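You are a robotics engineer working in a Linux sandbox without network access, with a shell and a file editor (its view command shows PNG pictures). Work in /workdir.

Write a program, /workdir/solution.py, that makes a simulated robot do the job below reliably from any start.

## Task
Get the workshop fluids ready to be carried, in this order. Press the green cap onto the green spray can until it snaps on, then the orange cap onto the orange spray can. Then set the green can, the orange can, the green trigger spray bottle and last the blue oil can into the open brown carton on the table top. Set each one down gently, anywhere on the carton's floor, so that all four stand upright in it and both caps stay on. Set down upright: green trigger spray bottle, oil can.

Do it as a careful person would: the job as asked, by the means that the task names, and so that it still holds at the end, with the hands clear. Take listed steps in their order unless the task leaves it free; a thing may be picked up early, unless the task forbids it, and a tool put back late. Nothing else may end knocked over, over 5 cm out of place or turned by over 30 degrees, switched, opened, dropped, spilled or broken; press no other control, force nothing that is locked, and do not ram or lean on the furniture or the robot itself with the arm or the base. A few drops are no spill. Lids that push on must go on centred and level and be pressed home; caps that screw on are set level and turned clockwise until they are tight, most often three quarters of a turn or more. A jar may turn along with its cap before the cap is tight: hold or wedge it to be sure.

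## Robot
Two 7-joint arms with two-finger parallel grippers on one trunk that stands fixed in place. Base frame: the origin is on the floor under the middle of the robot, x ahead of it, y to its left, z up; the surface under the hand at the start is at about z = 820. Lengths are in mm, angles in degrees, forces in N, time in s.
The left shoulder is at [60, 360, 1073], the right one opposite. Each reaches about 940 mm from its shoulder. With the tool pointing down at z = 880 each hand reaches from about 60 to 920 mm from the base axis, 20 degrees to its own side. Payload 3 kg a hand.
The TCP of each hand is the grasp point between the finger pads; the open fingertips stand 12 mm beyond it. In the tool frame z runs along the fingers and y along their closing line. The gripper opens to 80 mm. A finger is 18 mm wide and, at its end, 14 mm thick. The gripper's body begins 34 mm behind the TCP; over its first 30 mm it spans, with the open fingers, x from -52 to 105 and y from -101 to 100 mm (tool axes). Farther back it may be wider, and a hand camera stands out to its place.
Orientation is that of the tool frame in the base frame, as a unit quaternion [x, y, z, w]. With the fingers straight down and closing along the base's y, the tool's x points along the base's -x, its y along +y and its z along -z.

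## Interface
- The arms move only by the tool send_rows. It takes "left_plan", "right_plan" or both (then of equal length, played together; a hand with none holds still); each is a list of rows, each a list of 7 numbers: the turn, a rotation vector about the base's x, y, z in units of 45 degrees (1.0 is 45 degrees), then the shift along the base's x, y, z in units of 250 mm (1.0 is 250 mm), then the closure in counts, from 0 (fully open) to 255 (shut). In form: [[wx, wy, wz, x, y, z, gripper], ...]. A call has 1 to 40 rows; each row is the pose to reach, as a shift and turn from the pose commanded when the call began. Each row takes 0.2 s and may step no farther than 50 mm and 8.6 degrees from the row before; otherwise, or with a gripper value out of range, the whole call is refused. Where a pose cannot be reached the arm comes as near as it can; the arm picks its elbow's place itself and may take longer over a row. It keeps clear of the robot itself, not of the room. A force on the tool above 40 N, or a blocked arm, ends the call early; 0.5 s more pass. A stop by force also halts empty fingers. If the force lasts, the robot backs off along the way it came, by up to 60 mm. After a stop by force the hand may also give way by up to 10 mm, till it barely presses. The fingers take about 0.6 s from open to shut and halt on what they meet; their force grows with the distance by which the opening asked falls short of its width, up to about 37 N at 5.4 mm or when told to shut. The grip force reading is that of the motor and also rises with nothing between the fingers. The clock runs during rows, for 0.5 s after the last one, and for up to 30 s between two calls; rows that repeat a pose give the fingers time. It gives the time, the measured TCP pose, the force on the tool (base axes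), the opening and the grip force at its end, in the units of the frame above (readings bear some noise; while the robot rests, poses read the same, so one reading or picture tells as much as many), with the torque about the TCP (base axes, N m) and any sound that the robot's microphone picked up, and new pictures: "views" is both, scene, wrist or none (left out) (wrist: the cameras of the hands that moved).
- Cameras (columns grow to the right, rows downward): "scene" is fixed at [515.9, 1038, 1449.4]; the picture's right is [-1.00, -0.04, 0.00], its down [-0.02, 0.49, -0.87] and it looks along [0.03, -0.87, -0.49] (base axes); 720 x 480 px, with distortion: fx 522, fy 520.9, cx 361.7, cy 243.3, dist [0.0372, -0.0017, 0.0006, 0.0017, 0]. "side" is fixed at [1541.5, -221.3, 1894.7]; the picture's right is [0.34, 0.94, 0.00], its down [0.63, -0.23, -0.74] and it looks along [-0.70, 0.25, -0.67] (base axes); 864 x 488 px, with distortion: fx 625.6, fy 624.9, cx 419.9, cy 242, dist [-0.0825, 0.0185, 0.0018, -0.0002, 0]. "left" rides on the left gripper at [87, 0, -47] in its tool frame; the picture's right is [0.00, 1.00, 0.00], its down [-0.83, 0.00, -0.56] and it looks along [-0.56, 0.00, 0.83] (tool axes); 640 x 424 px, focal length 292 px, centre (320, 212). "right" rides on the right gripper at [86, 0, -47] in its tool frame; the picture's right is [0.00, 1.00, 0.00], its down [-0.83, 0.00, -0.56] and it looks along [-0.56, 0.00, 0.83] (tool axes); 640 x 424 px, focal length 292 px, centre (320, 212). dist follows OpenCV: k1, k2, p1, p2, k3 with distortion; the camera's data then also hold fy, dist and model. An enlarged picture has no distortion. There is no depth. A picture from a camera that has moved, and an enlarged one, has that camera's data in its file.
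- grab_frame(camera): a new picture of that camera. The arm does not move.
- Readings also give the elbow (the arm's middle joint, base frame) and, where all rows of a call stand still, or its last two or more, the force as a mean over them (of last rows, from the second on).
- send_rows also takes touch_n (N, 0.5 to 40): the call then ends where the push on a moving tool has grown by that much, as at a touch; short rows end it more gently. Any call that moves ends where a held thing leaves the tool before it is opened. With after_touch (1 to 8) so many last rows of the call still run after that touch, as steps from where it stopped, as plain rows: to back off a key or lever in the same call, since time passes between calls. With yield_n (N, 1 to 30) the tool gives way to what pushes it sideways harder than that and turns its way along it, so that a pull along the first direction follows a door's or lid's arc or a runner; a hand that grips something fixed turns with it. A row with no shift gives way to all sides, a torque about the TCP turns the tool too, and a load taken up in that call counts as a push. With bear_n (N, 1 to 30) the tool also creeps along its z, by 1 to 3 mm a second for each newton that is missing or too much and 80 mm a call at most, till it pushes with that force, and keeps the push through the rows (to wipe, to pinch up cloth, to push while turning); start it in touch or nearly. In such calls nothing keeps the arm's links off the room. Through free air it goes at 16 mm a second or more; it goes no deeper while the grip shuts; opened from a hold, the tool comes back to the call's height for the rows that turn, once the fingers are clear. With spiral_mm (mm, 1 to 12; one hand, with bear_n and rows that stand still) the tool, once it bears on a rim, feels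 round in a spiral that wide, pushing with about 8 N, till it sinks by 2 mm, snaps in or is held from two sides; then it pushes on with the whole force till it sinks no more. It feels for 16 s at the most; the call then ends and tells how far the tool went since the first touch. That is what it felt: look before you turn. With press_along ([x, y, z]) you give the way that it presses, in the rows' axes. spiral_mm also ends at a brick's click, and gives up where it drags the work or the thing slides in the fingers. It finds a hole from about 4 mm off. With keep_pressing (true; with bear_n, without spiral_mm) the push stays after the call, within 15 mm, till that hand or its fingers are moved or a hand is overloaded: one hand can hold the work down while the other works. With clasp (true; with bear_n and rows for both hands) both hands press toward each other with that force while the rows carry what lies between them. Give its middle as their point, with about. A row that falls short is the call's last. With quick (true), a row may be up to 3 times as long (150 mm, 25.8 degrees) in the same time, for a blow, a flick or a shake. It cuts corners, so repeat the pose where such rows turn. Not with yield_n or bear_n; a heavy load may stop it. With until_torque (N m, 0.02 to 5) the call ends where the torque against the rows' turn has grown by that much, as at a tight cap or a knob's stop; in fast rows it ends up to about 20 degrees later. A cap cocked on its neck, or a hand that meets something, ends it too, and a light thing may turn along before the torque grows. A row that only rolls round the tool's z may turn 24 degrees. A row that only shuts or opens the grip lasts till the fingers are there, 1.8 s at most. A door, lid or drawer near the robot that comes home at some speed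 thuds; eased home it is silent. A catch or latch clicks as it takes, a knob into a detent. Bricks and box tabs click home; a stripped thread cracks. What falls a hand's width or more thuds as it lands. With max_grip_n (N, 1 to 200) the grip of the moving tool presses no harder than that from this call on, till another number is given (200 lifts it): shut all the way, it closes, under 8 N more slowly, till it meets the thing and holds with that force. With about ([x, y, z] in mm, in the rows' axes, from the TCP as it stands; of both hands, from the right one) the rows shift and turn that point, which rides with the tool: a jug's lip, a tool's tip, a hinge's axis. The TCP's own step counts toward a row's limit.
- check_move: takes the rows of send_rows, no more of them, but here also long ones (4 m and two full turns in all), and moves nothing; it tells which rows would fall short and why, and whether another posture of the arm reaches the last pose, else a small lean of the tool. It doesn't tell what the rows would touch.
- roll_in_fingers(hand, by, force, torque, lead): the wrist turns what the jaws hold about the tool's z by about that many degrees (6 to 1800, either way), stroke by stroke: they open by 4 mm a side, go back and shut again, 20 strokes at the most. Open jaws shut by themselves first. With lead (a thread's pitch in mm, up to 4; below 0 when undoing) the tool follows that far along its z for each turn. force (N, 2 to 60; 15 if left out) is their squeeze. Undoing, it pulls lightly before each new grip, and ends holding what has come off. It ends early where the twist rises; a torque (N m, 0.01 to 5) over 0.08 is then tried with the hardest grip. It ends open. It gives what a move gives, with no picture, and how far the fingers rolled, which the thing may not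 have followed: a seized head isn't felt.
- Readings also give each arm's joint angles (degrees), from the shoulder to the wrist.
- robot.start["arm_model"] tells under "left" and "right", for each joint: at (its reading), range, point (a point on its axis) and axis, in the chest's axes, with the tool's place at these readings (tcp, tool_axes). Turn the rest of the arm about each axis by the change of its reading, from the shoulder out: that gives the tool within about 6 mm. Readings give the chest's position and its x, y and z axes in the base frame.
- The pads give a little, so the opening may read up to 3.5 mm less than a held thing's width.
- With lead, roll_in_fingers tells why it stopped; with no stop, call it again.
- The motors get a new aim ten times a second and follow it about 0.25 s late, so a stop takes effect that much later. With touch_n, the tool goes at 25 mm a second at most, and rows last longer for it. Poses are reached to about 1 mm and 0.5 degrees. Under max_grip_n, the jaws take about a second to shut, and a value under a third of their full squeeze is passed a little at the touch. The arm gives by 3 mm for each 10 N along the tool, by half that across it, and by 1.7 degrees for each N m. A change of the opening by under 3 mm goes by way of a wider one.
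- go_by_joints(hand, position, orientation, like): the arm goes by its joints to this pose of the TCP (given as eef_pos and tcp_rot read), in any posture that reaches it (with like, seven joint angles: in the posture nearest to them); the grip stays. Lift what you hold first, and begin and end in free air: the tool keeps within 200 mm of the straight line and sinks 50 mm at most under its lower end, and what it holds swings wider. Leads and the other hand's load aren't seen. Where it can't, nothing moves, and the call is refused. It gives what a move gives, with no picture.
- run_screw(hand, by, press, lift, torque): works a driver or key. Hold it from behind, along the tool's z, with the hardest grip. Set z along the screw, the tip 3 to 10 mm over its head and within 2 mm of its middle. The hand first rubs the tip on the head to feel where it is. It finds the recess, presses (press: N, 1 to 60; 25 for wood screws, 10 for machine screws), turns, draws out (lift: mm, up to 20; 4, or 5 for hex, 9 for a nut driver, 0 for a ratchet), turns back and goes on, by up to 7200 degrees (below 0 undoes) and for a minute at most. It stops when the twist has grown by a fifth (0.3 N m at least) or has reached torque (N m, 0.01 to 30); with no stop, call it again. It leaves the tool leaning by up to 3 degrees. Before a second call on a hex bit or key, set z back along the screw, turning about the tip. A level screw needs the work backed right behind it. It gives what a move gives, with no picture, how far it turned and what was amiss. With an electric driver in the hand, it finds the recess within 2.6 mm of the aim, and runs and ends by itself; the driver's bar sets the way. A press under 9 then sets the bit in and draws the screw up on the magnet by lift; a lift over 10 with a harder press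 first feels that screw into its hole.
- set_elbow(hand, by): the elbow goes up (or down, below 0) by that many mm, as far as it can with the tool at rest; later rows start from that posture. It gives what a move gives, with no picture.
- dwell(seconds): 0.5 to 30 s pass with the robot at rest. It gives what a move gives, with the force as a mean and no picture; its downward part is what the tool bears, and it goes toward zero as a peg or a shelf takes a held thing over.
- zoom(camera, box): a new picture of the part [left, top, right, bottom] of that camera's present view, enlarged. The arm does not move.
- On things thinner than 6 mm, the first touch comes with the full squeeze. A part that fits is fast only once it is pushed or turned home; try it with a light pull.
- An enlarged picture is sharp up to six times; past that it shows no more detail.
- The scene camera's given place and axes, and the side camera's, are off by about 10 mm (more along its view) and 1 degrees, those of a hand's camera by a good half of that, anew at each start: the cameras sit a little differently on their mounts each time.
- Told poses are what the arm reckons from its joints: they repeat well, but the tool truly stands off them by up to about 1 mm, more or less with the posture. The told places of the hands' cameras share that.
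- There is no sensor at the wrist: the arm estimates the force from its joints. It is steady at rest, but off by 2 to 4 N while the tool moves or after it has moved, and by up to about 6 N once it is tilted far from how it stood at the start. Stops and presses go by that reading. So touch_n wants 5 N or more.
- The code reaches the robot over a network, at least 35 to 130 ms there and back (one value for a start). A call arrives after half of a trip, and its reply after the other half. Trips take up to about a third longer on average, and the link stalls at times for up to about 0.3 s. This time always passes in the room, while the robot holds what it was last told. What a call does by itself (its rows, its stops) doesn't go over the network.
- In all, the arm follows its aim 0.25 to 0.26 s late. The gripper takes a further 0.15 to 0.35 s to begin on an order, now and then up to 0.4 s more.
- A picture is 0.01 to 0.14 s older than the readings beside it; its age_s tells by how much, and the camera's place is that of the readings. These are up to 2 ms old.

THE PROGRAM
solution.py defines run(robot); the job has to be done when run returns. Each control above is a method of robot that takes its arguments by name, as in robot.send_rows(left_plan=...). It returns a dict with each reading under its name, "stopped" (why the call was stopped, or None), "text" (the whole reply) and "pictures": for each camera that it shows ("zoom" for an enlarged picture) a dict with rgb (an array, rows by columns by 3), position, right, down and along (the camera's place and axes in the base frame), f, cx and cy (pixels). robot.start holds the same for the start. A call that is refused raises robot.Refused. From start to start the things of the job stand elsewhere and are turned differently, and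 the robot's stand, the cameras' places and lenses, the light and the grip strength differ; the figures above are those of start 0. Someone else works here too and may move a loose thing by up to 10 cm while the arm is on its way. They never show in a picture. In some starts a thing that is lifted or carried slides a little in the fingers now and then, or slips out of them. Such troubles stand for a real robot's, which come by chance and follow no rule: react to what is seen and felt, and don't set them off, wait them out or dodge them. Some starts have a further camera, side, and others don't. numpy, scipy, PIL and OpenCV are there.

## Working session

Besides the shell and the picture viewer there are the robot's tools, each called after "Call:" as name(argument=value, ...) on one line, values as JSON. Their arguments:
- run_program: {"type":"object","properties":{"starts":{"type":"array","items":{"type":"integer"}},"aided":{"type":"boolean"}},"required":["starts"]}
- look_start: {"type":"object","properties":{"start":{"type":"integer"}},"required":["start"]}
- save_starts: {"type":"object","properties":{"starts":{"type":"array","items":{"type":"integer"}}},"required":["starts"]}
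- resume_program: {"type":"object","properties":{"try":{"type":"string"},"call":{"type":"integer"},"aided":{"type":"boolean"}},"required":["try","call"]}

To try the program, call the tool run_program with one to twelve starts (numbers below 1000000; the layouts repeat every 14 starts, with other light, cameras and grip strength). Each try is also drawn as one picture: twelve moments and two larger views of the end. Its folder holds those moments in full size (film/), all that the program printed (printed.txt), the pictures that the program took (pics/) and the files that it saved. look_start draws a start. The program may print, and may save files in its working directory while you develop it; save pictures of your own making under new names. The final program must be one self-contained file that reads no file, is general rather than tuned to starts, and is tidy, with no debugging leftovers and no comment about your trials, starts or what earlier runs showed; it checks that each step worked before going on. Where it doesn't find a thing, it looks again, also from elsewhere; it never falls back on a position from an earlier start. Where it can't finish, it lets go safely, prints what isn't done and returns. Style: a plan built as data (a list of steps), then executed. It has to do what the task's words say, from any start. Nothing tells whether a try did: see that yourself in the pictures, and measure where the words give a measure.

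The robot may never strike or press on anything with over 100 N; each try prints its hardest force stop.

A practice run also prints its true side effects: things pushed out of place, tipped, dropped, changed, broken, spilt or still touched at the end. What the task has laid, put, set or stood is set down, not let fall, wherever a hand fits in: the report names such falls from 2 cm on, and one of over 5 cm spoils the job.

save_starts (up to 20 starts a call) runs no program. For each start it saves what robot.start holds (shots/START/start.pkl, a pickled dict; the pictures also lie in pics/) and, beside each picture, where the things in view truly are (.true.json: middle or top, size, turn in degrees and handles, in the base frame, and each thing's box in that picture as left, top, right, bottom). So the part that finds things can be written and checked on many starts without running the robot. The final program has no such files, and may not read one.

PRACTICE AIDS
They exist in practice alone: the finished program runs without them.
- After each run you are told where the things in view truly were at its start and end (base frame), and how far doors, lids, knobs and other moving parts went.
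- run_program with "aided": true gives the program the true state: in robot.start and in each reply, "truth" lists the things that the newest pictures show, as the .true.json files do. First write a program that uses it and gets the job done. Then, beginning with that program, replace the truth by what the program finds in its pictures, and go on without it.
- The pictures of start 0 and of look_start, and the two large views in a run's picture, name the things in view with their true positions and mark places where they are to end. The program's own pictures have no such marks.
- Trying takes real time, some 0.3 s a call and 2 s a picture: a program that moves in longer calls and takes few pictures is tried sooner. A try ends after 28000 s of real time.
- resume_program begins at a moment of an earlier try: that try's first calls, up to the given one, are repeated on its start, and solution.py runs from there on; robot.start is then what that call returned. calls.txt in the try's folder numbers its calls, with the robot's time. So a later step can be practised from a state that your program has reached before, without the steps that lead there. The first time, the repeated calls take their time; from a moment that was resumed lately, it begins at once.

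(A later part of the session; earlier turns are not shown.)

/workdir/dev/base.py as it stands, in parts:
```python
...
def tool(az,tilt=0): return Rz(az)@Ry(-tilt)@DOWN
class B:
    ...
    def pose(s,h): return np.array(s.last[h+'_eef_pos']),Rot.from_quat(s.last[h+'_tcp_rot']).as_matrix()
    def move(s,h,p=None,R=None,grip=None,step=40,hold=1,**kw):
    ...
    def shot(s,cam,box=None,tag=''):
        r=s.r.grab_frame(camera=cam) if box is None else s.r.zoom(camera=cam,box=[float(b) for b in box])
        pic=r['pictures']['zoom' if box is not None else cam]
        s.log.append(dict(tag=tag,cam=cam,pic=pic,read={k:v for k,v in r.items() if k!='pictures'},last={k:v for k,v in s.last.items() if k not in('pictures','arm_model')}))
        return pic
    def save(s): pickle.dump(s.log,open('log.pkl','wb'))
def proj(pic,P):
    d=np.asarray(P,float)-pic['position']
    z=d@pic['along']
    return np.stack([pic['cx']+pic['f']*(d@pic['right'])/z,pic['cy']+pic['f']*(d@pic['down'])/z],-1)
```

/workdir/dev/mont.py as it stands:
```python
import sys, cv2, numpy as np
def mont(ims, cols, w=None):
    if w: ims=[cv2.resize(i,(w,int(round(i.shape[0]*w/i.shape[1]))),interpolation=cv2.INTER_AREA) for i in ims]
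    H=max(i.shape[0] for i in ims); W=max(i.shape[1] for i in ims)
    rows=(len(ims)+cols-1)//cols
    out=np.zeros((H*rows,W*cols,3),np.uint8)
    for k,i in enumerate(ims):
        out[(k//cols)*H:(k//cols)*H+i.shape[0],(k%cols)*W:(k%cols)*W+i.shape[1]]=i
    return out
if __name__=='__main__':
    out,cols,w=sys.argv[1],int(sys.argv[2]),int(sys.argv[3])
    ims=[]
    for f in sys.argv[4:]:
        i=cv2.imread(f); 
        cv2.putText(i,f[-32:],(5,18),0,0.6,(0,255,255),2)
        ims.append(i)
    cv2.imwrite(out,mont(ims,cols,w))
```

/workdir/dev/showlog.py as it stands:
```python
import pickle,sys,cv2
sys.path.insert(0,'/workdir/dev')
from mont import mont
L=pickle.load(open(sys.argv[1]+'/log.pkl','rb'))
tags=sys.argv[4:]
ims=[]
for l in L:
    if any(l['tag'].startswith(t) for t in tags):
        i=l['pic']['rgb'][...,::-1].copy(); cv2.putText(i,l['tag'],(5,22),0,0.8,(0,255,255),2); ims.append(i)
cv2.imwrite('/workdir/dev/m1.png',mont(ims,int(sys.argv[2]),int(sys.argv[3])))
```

View /workdir/dev/m1.png

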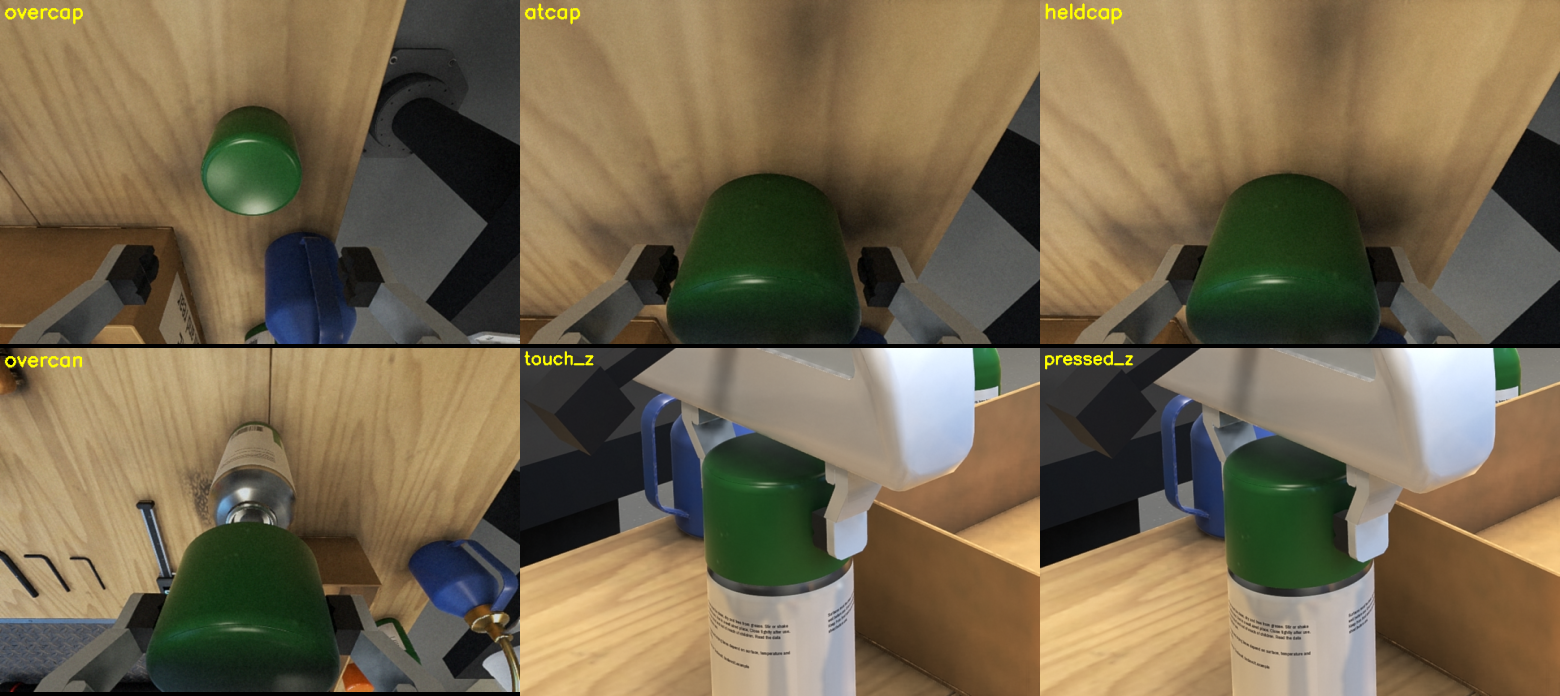

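```bash
cd /workdir; cat > dev/e3.py <<'E'
def run(robot):
    b=B(robot)
    cur={h:(0.,0.) for h in('left','right')}
    def both(tg,hold=2):
        pl={}; N=1
        for h,(p,psi,th) in tg.items():
            p0,R0=b.pose(h)
            N=max(N,int(np.ceil(max(np.linalg.norm(np.array(p)-p0)/42,np.hypot(psi-cur[h][0],th-cur[h][1])/7.5))))
        for h,(p,psi,th) in tg.items():
            p0,R0=b.pose(h); rows=[]
            for k in range(1,N+1):
                f=k/N
                R=tool(cur[h][0]+f*(psi-cur[h][0]),cur[h][1]+f*(th-cur[h][1]))
                rows.append([*map(float,Rot.from_matrix(R@R0.T).as_rotvec(degrees=True)/45),*map(float,(np.array(p)-p0)*f/250),0])
            pl[h+'_plan']=rows+[rows[-1]]*hold; cur[h]=(psi,th)
        r=b.last=robot.send_rows(**pl,views='wrist')
        for h in tg:
            b.log.append(dict(tag=tag,cam=h,pic=r['pictures'][h],last={k:v for k,v in r.items() if k!='pictures'}))
            e=np.linalg.norm(np.array(r[h+'_eef_pos'])-tg[h][0])
            if e>3 or r['stopped']: print(tag,h,'short',round(e),r['stopped'])
    for h in('left','right','scene','side'):
        if h in robot.start['pictures']: b.log.append(dict(tag='start',cam=h,pic=robot.start['pictures'][h],last={k:v for k,v in robot.start.items() if k!='pictures'}))
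    S=(('left',1),('right',-1))
    for tag,(x,y,z,psi,th) in dict(A=(520,230,1250,50,5),B=(450,330,1300,0,-15),C=(600,480,1250,-75,-10),D=(730,330,1200,-160,0),E=(600,250,1200,-40,-30)).items():
        both({h:((x,y*s,z),psi*s,th) for h,s in S})
    seen={}
    for l in b.log:
        for t in l['last']['truth']:
            if t['name'] in('lid','chain lube can','brake cleaner can','oil can','spray bottle'): seen[(t['name'],tuple(t['centre']))]=t
    for (n,c),t in seen.items():
        h='left' if c[1]>0 else 'right'; o='right' if h=='left' else 'left'
        tag='park'
        if abs(b.pose(o)[0][1])<400:
            p0,R0=b.pose(o); b.move(o,[450,450*np.sign(p0[1]),1250])
        tag='near '+n
        both({h:((min(c[0],780),c[1],1100),0,0)})
    b.save()
E
cat dev/base.py dev/e3.py > solution.py
```

```text
(no output)
```

Call:
run_program(starts=[0,2], aided=true)

```text
start 0: the program ran to its end; ended at 43 s after 15 calls; force stops 0; side effects: none; picture: runs/005_start0/film.png
truly, at the start (base frame, mm): chain lube can middle [792.0, -263.0, 901.0], turned 49.0 degrees; brake cleaner can middle [670.0, 584.0, 901.0], turned -109.0 degrees; empty brake carton middle [790.0, 94.0, 865.0], turned -90.0 degrees; spray bottle middle [550.0, 215.0, 932.0], turned -99.0 degrees; oil can middle [516.0, 69.0, 913.0], turned -179.0 degrees; spray bottle trigger middle [555.0, 246.0, 1000.0], turned to -0.0 degrees (shut 0.0, open 20.0); lid middle [610.0, -156.0, 843.0], turned -90.0 degrees; lid middle [600.0, 344.0, 843.0], turned -90.0 degrees
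truly, at the end (base frame, mm): chain lube can middle [792.0, -263.0, 901.0], turned 49.0 degrees; brake cleaner can middle [670.0, 584.0, 901.0], turned -109.0 degrees; empty brake carton middle [790.0, 94.0, 865.0], turned -90.0 degrees; spray bottle middle [550.0, 215.0, 932.0], turned -99.0 degrees; oil can middle [516.0, 69.0, 913.0], turned -179.0 degrees; spray bottle trigger middle [555.0, 246.0, 1000.0], turned to -0.0 degrees (shut 0.0, open 20.0); lid middle [600.0, 344.0, 843.0], turned -90.0 degrees; thru axle middle [910.0, 383.0, 864.0], turned -41.0 degrees; red rebound knob middle [887.0, 460.0, 839.0], turned to 0.0 degrees (shut 0.0, open 180.0)
truly, parts that move: spray bottle trigger turns from 0 (shut) to 20 (open) degrees: -0 at the start, -0 to -0 on the way, -0 at the end; red rebound knob turns from 0 (shut) to 180 (open) degrees: 0 at the start, 0 to 0 on the way, 0 at the end

start 2: the program ran to its end; ended at 32 s after 12 calls; force stops 0; side effects: none; picture: runs/005_start2/film.png
truly, at the start (base frame, mm): chain lube can middle [401.0, -332.0, 901.0], turned 118.0 degrees; brake cleaner can middle [742.0, 191.0, 901.0], turned -26.0 degrees; empty brake carton middle [655.0, -55.0, 865.0], turned -135.0 degrees; spray bottle middle [590.0, 230.0, 932.0], turned -52.0 degrees; oil can middle [453.0, 109.0, 913.0], turned 53.0 degrees; spray bottle trigger middle [571.0, 254.0, 1000.0], turned to -0.0 degrees (shut 0.0, open 20.0); slide gauge middle [709.0, -228.0, 826.0], turned -135.0 degrees; sliding jaw middle [764.0, -197.0, 828.0], slid to 0.0 (shut 0.0, open 125.0); lid middle [708.0, 282.0, 843.0], turned -135.0 degrees; 4 mm hex key middle [836.0, -312.0, 822.0], turned -135.0 degrees
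truly, at the end (base frame, mm): chain lube can middle [401.0, -332.0, 901.0], turned 118.0 degrees; brake cleaner can middle [742.0, 191.0, 901.0], turned -26.0 degrees; empty brake carton middle [655.0, -55.0, 865.0], turned -135.0 degrees; spray bottle middle [590.0, 230.0, 932.0], turned -52.0 degrees; oil can middle [453.0, 109.0, 913.0], turned 53.0 degrees; spray bottle trigger middle [571.0, 254.0, 1000.0], turned to -0.0 degrees (shut 0.0, open 20.0); lid middle [708.0, 282.0, 843.0], turned -135.0 degrees; parts brush middle [580.0, -495.0, 837.0], turned -125.0 degrees; thru axle middle [1056.0, 123.0, 864.0], turned -86.0 degrees
truly, parts that move: spray bottle trigger turns from 0 (shut) to 20 (open) degrees: -0 at the start, -0 to -0 on the way, -0 at the end; sliding jaw slides from 0 (shut) to 125 (open) mm: 0 at the start, 0 to 0 on the way, 0 at the end; red rebound knob turns from 0 (shut) to 180 (open) degrees: 0 at the start, 0 to 0 on the way, 0 at the end
```

```bash
cd /workdir; python3 dev/showlog.py runs/005_start2 4 480 A B C D E near; cat runs/005_start2/printed.txt; ls -la --time-style=full-iso runs/005_start*/log.pkl runs/005_start*/solution.py
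```

```text
-rw-r--r-- 1 agent agent 17007932 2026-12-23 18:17:26.977029284 +0000 runs/005_start0/log.pkl
-rw-r--r-- 1 agent agent     4090 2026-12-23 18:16:22.987685128 +0000 runs/005_start0/solution.py
-rw-r--r-- 1 agent agent 16191636 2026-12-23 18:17:13.929028807 +0000 runs/005_start2/log.pkl
-rw-r--r-- 1 agent agent     4090 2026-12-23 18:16:23.895282723 +0000 runs/005_start2/solution.py
```

View /workdir/dev/m1.png

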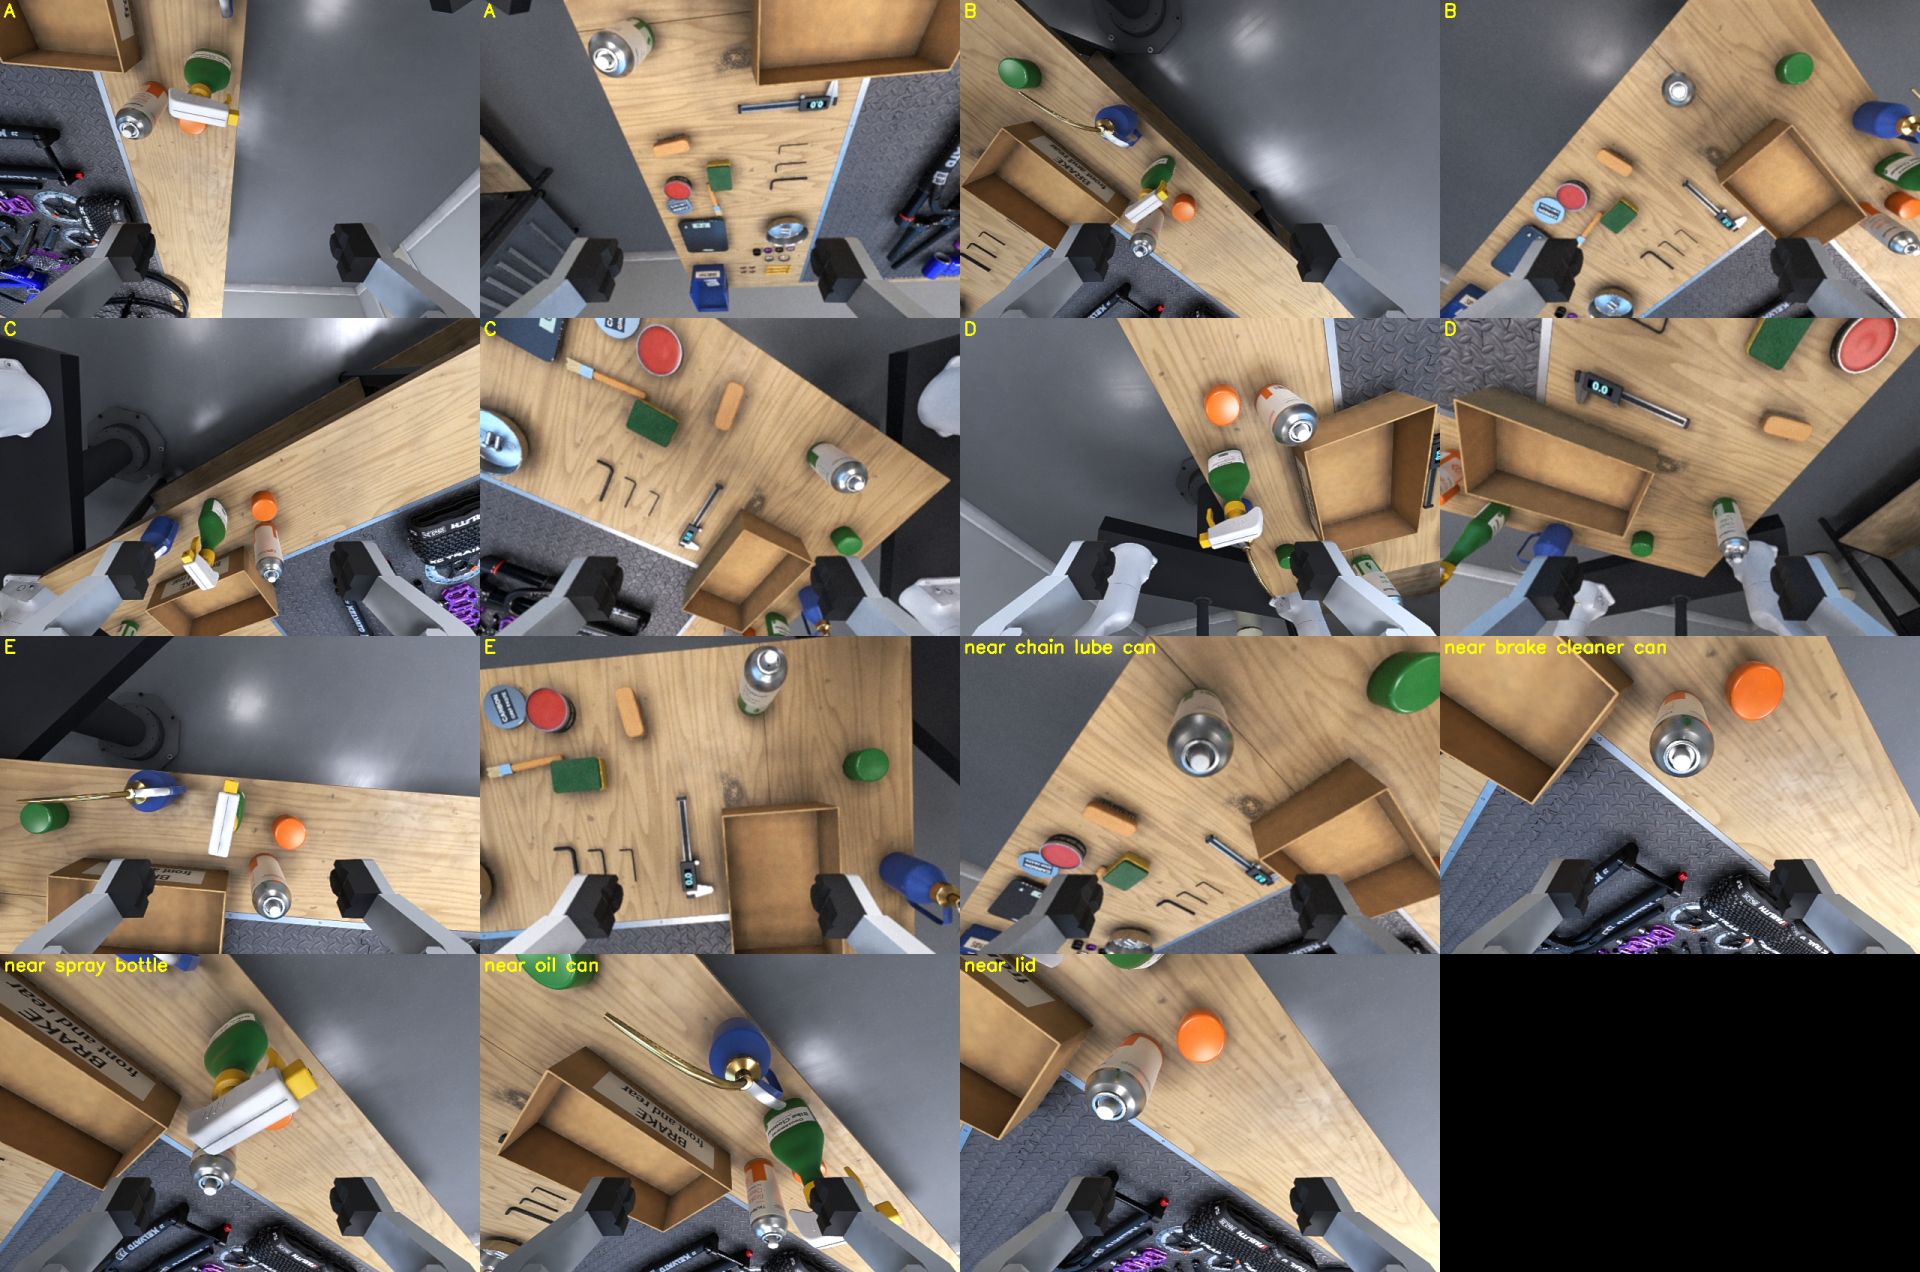

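```bash
cd /workdir; cat > dev/cal0.py <<'E'
import numpy as np, cv2, pickle, itertools, time, sys
from scipy.spatial.transform import Rotation as Rot
from scipy.optimize import least_squares
TABLE=820.
class View:
    def __init__(s,pic,mount=np.zeros(6)):
        s.pic=pic; s.rgb=pic['rgb']; s.f=pic['f']; s.c=np.array([pic['cx'],pic['cy']])
        s.R0=Rot.from_matrix(np.array([pic['right'],pic['down'],pic['along']]).T).as_matrix(); s.p0=np.array(pic['position'])
        s.set(mount)
    def set(s,m):
        s.R=s.R0@Rot.from_rotvec(m[:3],degrees=True).as_matrix(); s.p=s.p0+s.R0@m[3:6]
    def project(s,P):
        q=(np.asarray(P,float)-s.p)@s.R
        return s.c+s.f*q[...,:2]/np.maximum(q[...,2:],1)
    def rays(s,uv):
        x=(np.asarray(uv,float)-s.c)/s.f
        return np.concatenate([x,np.ones_like(x[...,:1])],-1)@s.R.T
    def on_plane(s,uv,z):
        d=s.rays(uv); return s.p+d*((z-s.p[2])/d[...,2:])
def fingermask(shape):
    m=np.ones(shape[:2],np.uint8); m[275:]=0; m[275:,250:390]=1; return m
def ortho(v,img,xs,ys,z):
    P=np.stack([*np.meshgrid(xs,ys),np.full((len(ys),len(xs)),z)],-1)
    uv=v.project(P).astype(np.float32)
    ok=cv2.remap(fingermask(img.shape),uv[...,0],uv[...,1],cv2.INTER_NEAREST)>0
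    ok&=np.linalg.norm(P-v.p,axis=-1)<1.7*(v.p[2]-z)
    return cv2.remap(img,uv[...,0],uv[...,1],cv2.INTER_LINEAR),ok
def matches(views,reach,z):
    res=1.5; xs=np.arange(200,1150,res); ys=np.arange(-750,750,res); H=14
    O=[]
    for v in views:
        g=np.log(v.rgb.astype(np.float32).mean(-1)+10)
        o,ok=ortho(v,g,xs,ys,z)
        o=cv2.GaussianBlur(o,(0,0),1.0)-cv2.GaussianBlur(o,(0,0),5)
        o=np.tanh(o/0.05)
        O.append((o,cv2.erode(ok.astype(np.uint8),np.ones((2*H+9,2*H+9)),borderValue=0)))
    out=[]
    for i,j in itertools.combinations(range(len(views)),2):
        m=O[i][1]&O[j][1]; B=H+reach+1; m[:B]=0;m[-B:]=0;m[:,:B]=0;m[:,-B:]=0
        pts=cv2.goodFeaturesToTrack(O[i][0],300,0.003,16,mask=m,blockSize=15)
        if pts is None: continue
        A=[];Bq=[]
        for x,y in pts[:,0].astype(int):
            t=O[i][0][y-H:y+H+1,x-H:x+H+1]; w=O[j][0][y-H-reach:y+H+reach+1,x-H-reach:x+H+reach+1]
            c=cv2.matchTemplate(w,t,cv2.TM_CCOEFF_NORMED); _,best,_,(a,b)=cv2.minMaxLoc(c)
            if best<0.7 or min(a,b)==0 or max(a,b)==2*reach: continue
            n=c[b-1:b+2,a-1:a+2]
            g=np.array([n[1,2]-n[1,0],n[2,1]-n[0,1]])/2
            xy=(n[2,2]+n[0,0]-n[0,2]-n[2,0])/4
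            Hs=-np.array([[n[1,2]+n[1,0]-2*n[1,1],xy],[xy,n[2,1]+n[0,1]-2*n[1,1]]])
            if np.linalg.eigvalsh(Hs)[0]<0.02: continue
            d=np.array([a,b])-reach+np.linalg.solve(Hs,g)
            A.append([xs[x],ys[y],z]); Bq.append([xs[x]+d[0]*res,ys[y]+d[1]*res,z])
        if A: out.append((i,j,views[i].project(A),views[j].project(Bq)))
    return out
def calibrate(views,verbose=True,zs=2.):
    m=np.zeros(7)
    def resid(m,M,prior=True):
        for v in views: v.set(m)
        r=[]
        for i,j,a,b in M:
            z=TABLE+m[6]
            A=views[i].on_plane(a,z);B=views[j].on_plane(b,z)
            e=(A-views[i].p)/(z-views[i].p[2])-(B-views[j].p)/(z-views[j].p[2]); e=e[:,:2]/np.linalg.norm(e[:,:2],axis=1)[:,None]
            d=(A-B)[:,:2]
            r.append(np.stack([(d*e).sum(1),d[:,0]*e[:,1]-d[:,1]*e[:,0]],1))
        return np.concatenate(r)
    for reach,scales in((16,(5,2,1)),(4,(0.7,0.4))):
        M=matches(views,reach,TABLE+m[6])
        for sc in scales:
            m=least_squares(lambda m:np.r_[resid(m,M).ravel(),m/np.array([1,1,1,10,10,10,zs])*0.3],m,loss='cauchy',f_scale=sc,x_scale=[.1,.1,.1,1,1,1,1]).x
        r=resid(m,M)
        if verbose: print(len(r),[len(x[2]) for x in M],np.round(m,2),np.median(abs(r),0).round(2))
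    return m
if __name__=='__main__':
  for run in sys.argv[1:]:
    L=pickle.load(open(run+'/log.pkl','rb'))
    for h in('left','right'):
        t=time.time()
        vs=[View(l['pic']) for l in L if l['cam']==h and not l['tag'].startswith('near')]
        calibrate(vs); calibrate(vs,zs=0.01)
        vs=[View(l['pic']) for l in L if l['cam']==h]
        calibrate(vs); print(time.time()-t)
E
python3 dev/cal0.py runs/005_start0 runs/005_start2 | cut -c1-220 | awk 'NR%7==2||NR%7==4||NR%7==6||NR%7==0' | sed -E 's/\[[0-9, ]+\] //'
```

```text
647 [-0.39 -0.13  0.11  2.33  7.01 -2.87 -0.73] [0.38 0.44]
654 [-0.39 -0.14  0.08  2.39  7.31 -3.16 -0.01] [0.43 0.46]
1522 [-0.32 -0.09  0.06  1.91  7.65 -2.8  -0.
7.3016297817230225
684 [-0.46  0.06  0.03 -5.01 -0.04 -6.21  0.2 ] [0.25 0.25]
685 [-0.46  0.05  0.03 -4.94 -0.1  -6.12  0.  ] [0.25 0.25]
1086 [-0.5   0.03  0.03 -4.74 -0.41 -6.14  0.31] [0.28 0.29]
5.995336055755615
469 [-0.15 -0.34  0.08  0.15  5.3  -0.58  1.44] [0.28 0.29]
484 [-0.16 -0.3   0.07 -0.27  4.59 -0.47  0.01] [0.36 0.3 ]
1469 [-0.14 -0.41  0.12  0.76  5.55 -1.15  1.63] [
7.136570453643799
1253 [-0.61 -0.32  0.11  2.74  0.41  7.66 -1.06] [0.39 0.32]
1265 [-0.61 -0.32  0.11  2.75  0.47  7.63 -0.98] [0.38 0.31]
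1552 [-0.61 -0.33  0.11  2.8   0.44  7.58 -0.93] [0.36 0.29]
6.319957971572876
```

```bash
cd /workdir; python3 - <<'E'
s=open('dev/e3.py').read()
s=s.replace("dict(A=(520,230,1250,50,5),B=(450,330,1300,0,-15),C=(600,480,1250,-75,-10),D=(730,330,1200,-160,0),E=(600,250,1200,-40,-30))","dict(A=(620,230,1280,60,-20),B=(450,330,1300,0,-15),C=(680,300,1220,-165,-5),D=(600,420,1280,-80,-15),E=(640,200,1250,-15,-25))")
open('dev/e4.py','w').write(s)
i=s.index("    seen={}")
s=s[:i]+'''    T={t['name']:t for t in robot.start['truth']}
    def zoomat(cam,P,half,tag):
        pic=b.shot(cam,tag=tag+'_full')
        c=proj(pic,P); z=(np.array(P)-pic['position'])@pic['along']; r=half*pic['f']/z
        b.shot(cam,[max(0,c[0]-r*1.5),max(0,c[1]-r),min(640,c[0]+r*1.5),min(424,c[1]+r)],tag=tag)
        b.log[-1]['last']['truth']=robot.start['truth']
    tag='park'; both({'left':((450,450,1250),0,0),'right':((450,-450,1250),0,0)})
    for n,h,half in(('oil can','right',110),('spray bottle','left',125),('brake cleaner can','left',90)):
        c=T[n]['centre']; tag='go'
        both({h:((c[0]-200,c[1],1150),0,20)}); both({h:((c[0]-200,c[1],985),0,45)})
        zoomat(h,c,half,'side '+n)
        if 'brake' in n: zoomat(h,np.array(c)+[0,0,60],35,'side top '+n)
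        if 'oil' in n: zoomat(h,np.array(c)+[0,-30,10],45,'side top '+n)
        both({h:((c[0]-200,c[1],1150),0,20)})
        both({h:((c[0],c[1],1150),0,-34)}); zoomat(h,c,80,'top '+n)
        both({h:((450,450*(1 if h=='left' else -1),1250),0,0)})
    b.save()
'''
open('dev/e5.py','w').write(s)
E
cat dev/base.py dev/e5.py > solution.py
```

```text
(no output)
```

Call:
run_program(starts=[3,0], aided=true)

```text
start 3: the program ran to its end; ended at 56 s after 37 calls; force stops 0; side effects: none; picture: runs/006_start3/film.png
truly, at the start (base frame, mm): chain lube can middle [813.0, -285.0, 901.0], turned -106.0 degrees; brake cleaner can middle [696.0, 334.0, 901.0], turned -170.0 degrees; empty brake carton middle [766.0, 0.0, 865.0], turned -90.0 degrees; spray bottle middle [572.0, 78.0, 932.0], turned -127.0 degrees; oil can middle [536.0, -90.0, 913.0], turned -90.0 degrees; spray bottle trigger middle [591.0, 102.0, 1000.0], turned to -0.0 degrees (shut 0.0, open 20.0); lid middle [586.0, -250.0, 843.0], turned -90.0 degrees; lid middle [576.0, 250.0, 843.0], turned -90.0 degrees
truly, at the end (base frame, mm): chain lube can middle [813.0, -285.0, 901.0], turned -106.0 degrees; brake cleaner can middle [696.0, 334.0, 901.0], turned -170.0 degrees; empty brake carton middle [766.0, 0.0, 865.0], turned -90.0 degrees; spray bottle middle [572.0, 78.0, 932.0], turned -127.0 degrees; oil can middle [536.0, -90.0, 913.0], turned -90.0 degrees
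truly, parts that move: spray bottle trigger turns from 0 (shut) to 20 (open) degrees: -0 at the start, -0 to -0 on the way, -0 at the end; red rebound knob turns from 0 (shut) to 180 (open) degrees: 0 at the start, 0 to 0 on the way, 0 at the end
E left short 22 None
E right short 18 None
go left short 12 None

start 0: the program ran to its end; ended at 59 s after 37 calls; force stops 0; side effects: none; picture: runs/006_start0/film.png
truly, at the start (base frame, mm): chain lube can middle [792.0, -263.0, 901.0], turned 49.0 degrees; brake cleaner can middle [670.0, 584.0, 901.0], turned -109.0 degrees; empty brake carton middle [790.0, 94.0, 865.0], turned -90.0 degrees; spray bottle middle [550.0, 215.0, 932.0], turned -99.0 degrees; oil can middle [516.0, 69.0, 913.0], turned -179.0 degrees; spray bottle trigger middle [555.0, 246.0, 1000.0], turned to -0.0 degrees (shut 0.0, open 20.0); lid middle [610.0, -156.0, 843.0], turned -90.0 degrees; lid middle [600.0, 344.0, 843.0], turned -90.0 degrees
truly, at the end (base frame, mm): chain lube can middle [792.0, -263.0, 901.0], turned 49.0 degrees; brake cleaner can middle [670.0, 584.0, 901.0], turned -109.0 degrees; empty brake carton middle [790.0, 94.0, 865.0], turned -90.0 degrees; spray bottle middle [550.0, 215.0, 932.0], turned -99.0 degrees; oil can middle [516.0, 69.0, 913.0], turned -179.0 degrees; spray bottle trigger middle [555.0, 246.0, 1000.0], turned to -0.0 degrees (shut 0.0, open 20.0); lid middle [600.0, 344.0, 843.0], turned -90.0 degrees
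truly, parts that move: spray bottle trigger turns from 0 (shut) to 20 (open) degrees: -0 at the start, -0 to -0 on the way, -0 at the end; red rebound knob turns from 0 (shut) to 180 (open) degrees: 0 at the start, 0 to 0 on the way, 0 at the end
E left short 22 None
E right short 21 None
go left short 60 None
go left short 16 None
```

```bash
cd /workdir; cat > dev/meas.py <<'E'
import sys; sys.path.insert(0,'/workdir/dev')
from cal0 import *
from mont import mont
def load(run):
    L=pickle.load(open(run+'/log.pkl','rb')); M={}
    for h in('left','right'):
        M[h]=calibrate([View(l['pic']) for l in L if l['cam']==h and l['tag'] in('start','A','B','C','D','E')],False)
    return L,M
def plane(L,M,tag,o,u,w,ur,wr,sc):
    l=[l for l in L if l['tag']==tag][0]; v=View(l['pic'],M[l['cam']])
    us=np.arange(ur[0],ur[1],1/sc); ws=np.arange(wr[1],wr[0],-1/sc)
    P=np.array(o)+us[None,:,None]*np.array(u)+ws[:,None,None]*np.array(w)
    uv=v.project(P).astype(np.float32)
    im=cv2.remap(v.rgb[...,::-1].copy(),uv[...,0],uv[...,1],cv2.INTER_CUBIC); g=im.copy()
    for a in range(int(np.ceil(ur[0]/10))*10,ur[1],10):
        x=int((a-ur[0])*sc); cv2.line(g,(x,0),(x,9999),(0,255,255) if a%50==0 else (255,255,255),1)
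        if a%20==0: cv2.putText(im,str(a),(x+2,12),0,0.45,(0,0,255),1)
    for a in range(int(np.ceil(wr[0]/10))*10,wr[1],10):
        y=int((wr[1]-a)*sc); cv2.line(g,(0,y),(9999,y),(0,255,255) if a%50==0 else (255,255,255),1)
        if a%20==0: cv2.putText(im,str(a),(2,y-2),0,0.45,(0,0,255),1)
    return cv2.addWeighted(im,0.7,g,0.3,0)
def dirs(a): a=np.radians(a); return np.array([np.cos(a),np.sin(a),0]),np.array([-np.sin(a),np.cos(a),0])
if __name__=='__main__':
    Z=[0,0,1]
    L,M=load('runs/006_start3'); L0,M0=load('runs/006_start0'); print(M,M0)
    a=plane(L,M,'side oil can',[536,-90,820],dirs(-90)[0],Z,(-100,105),(-10,230),3.6)
    b=plane(L0,M0,'side spray bottle',[550,215,820],dirs(-99)[0],Z,(-65,65),(-10,230),3.6)
    c=plane(L,M,'side brake cleaner can',[696,334,820],dirs(-90)[0],Z,(-50,50),(-10,230),3.6)
    cv2.imwrite('dev/m1.png',np.hstack([a,b,c]))
    a=plane(L,M,'top oil can',[536,-90,820+125],*dirs(-90),(-30,105),(-50,50),4.5)
    b=plane(L0,M0,'top spray bottle',[550,215,820+222],*dirs(-99),(-60,60),(-50,50),4.5)
    c=plane(L,M,'side top brake cleaner can',[696,334,820],dirs(-90)[0],Z,(-38,38),(110,170),7.5)
    cv2.imwrite('dev/m2.png',np.hstack([a,b,c]))
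E
python3 dev/meas.py
```

```text
{'left': array([-0.60759007,  0.44411258, -0.03218766,  1.98913056, -3.31311123,
        2.41810743, -0.99107835]), 'right': array([-0.15141489,  0.03174382, -0.44774782,  4.44529191,  2.64473611,
       -6.16622485,  1.31148057])} {'left': array([-0.27337847, -0.14549521,  0.01573962,  2.35638465,  8.22370732,
       -3.74470964, -0.3178694 ]), 'right': array([-0.43068473, -0.01542062,  0.06246592, -4.5396504 ,  0.1872198 ,
       -5.85223108, -0.10801785])}
```

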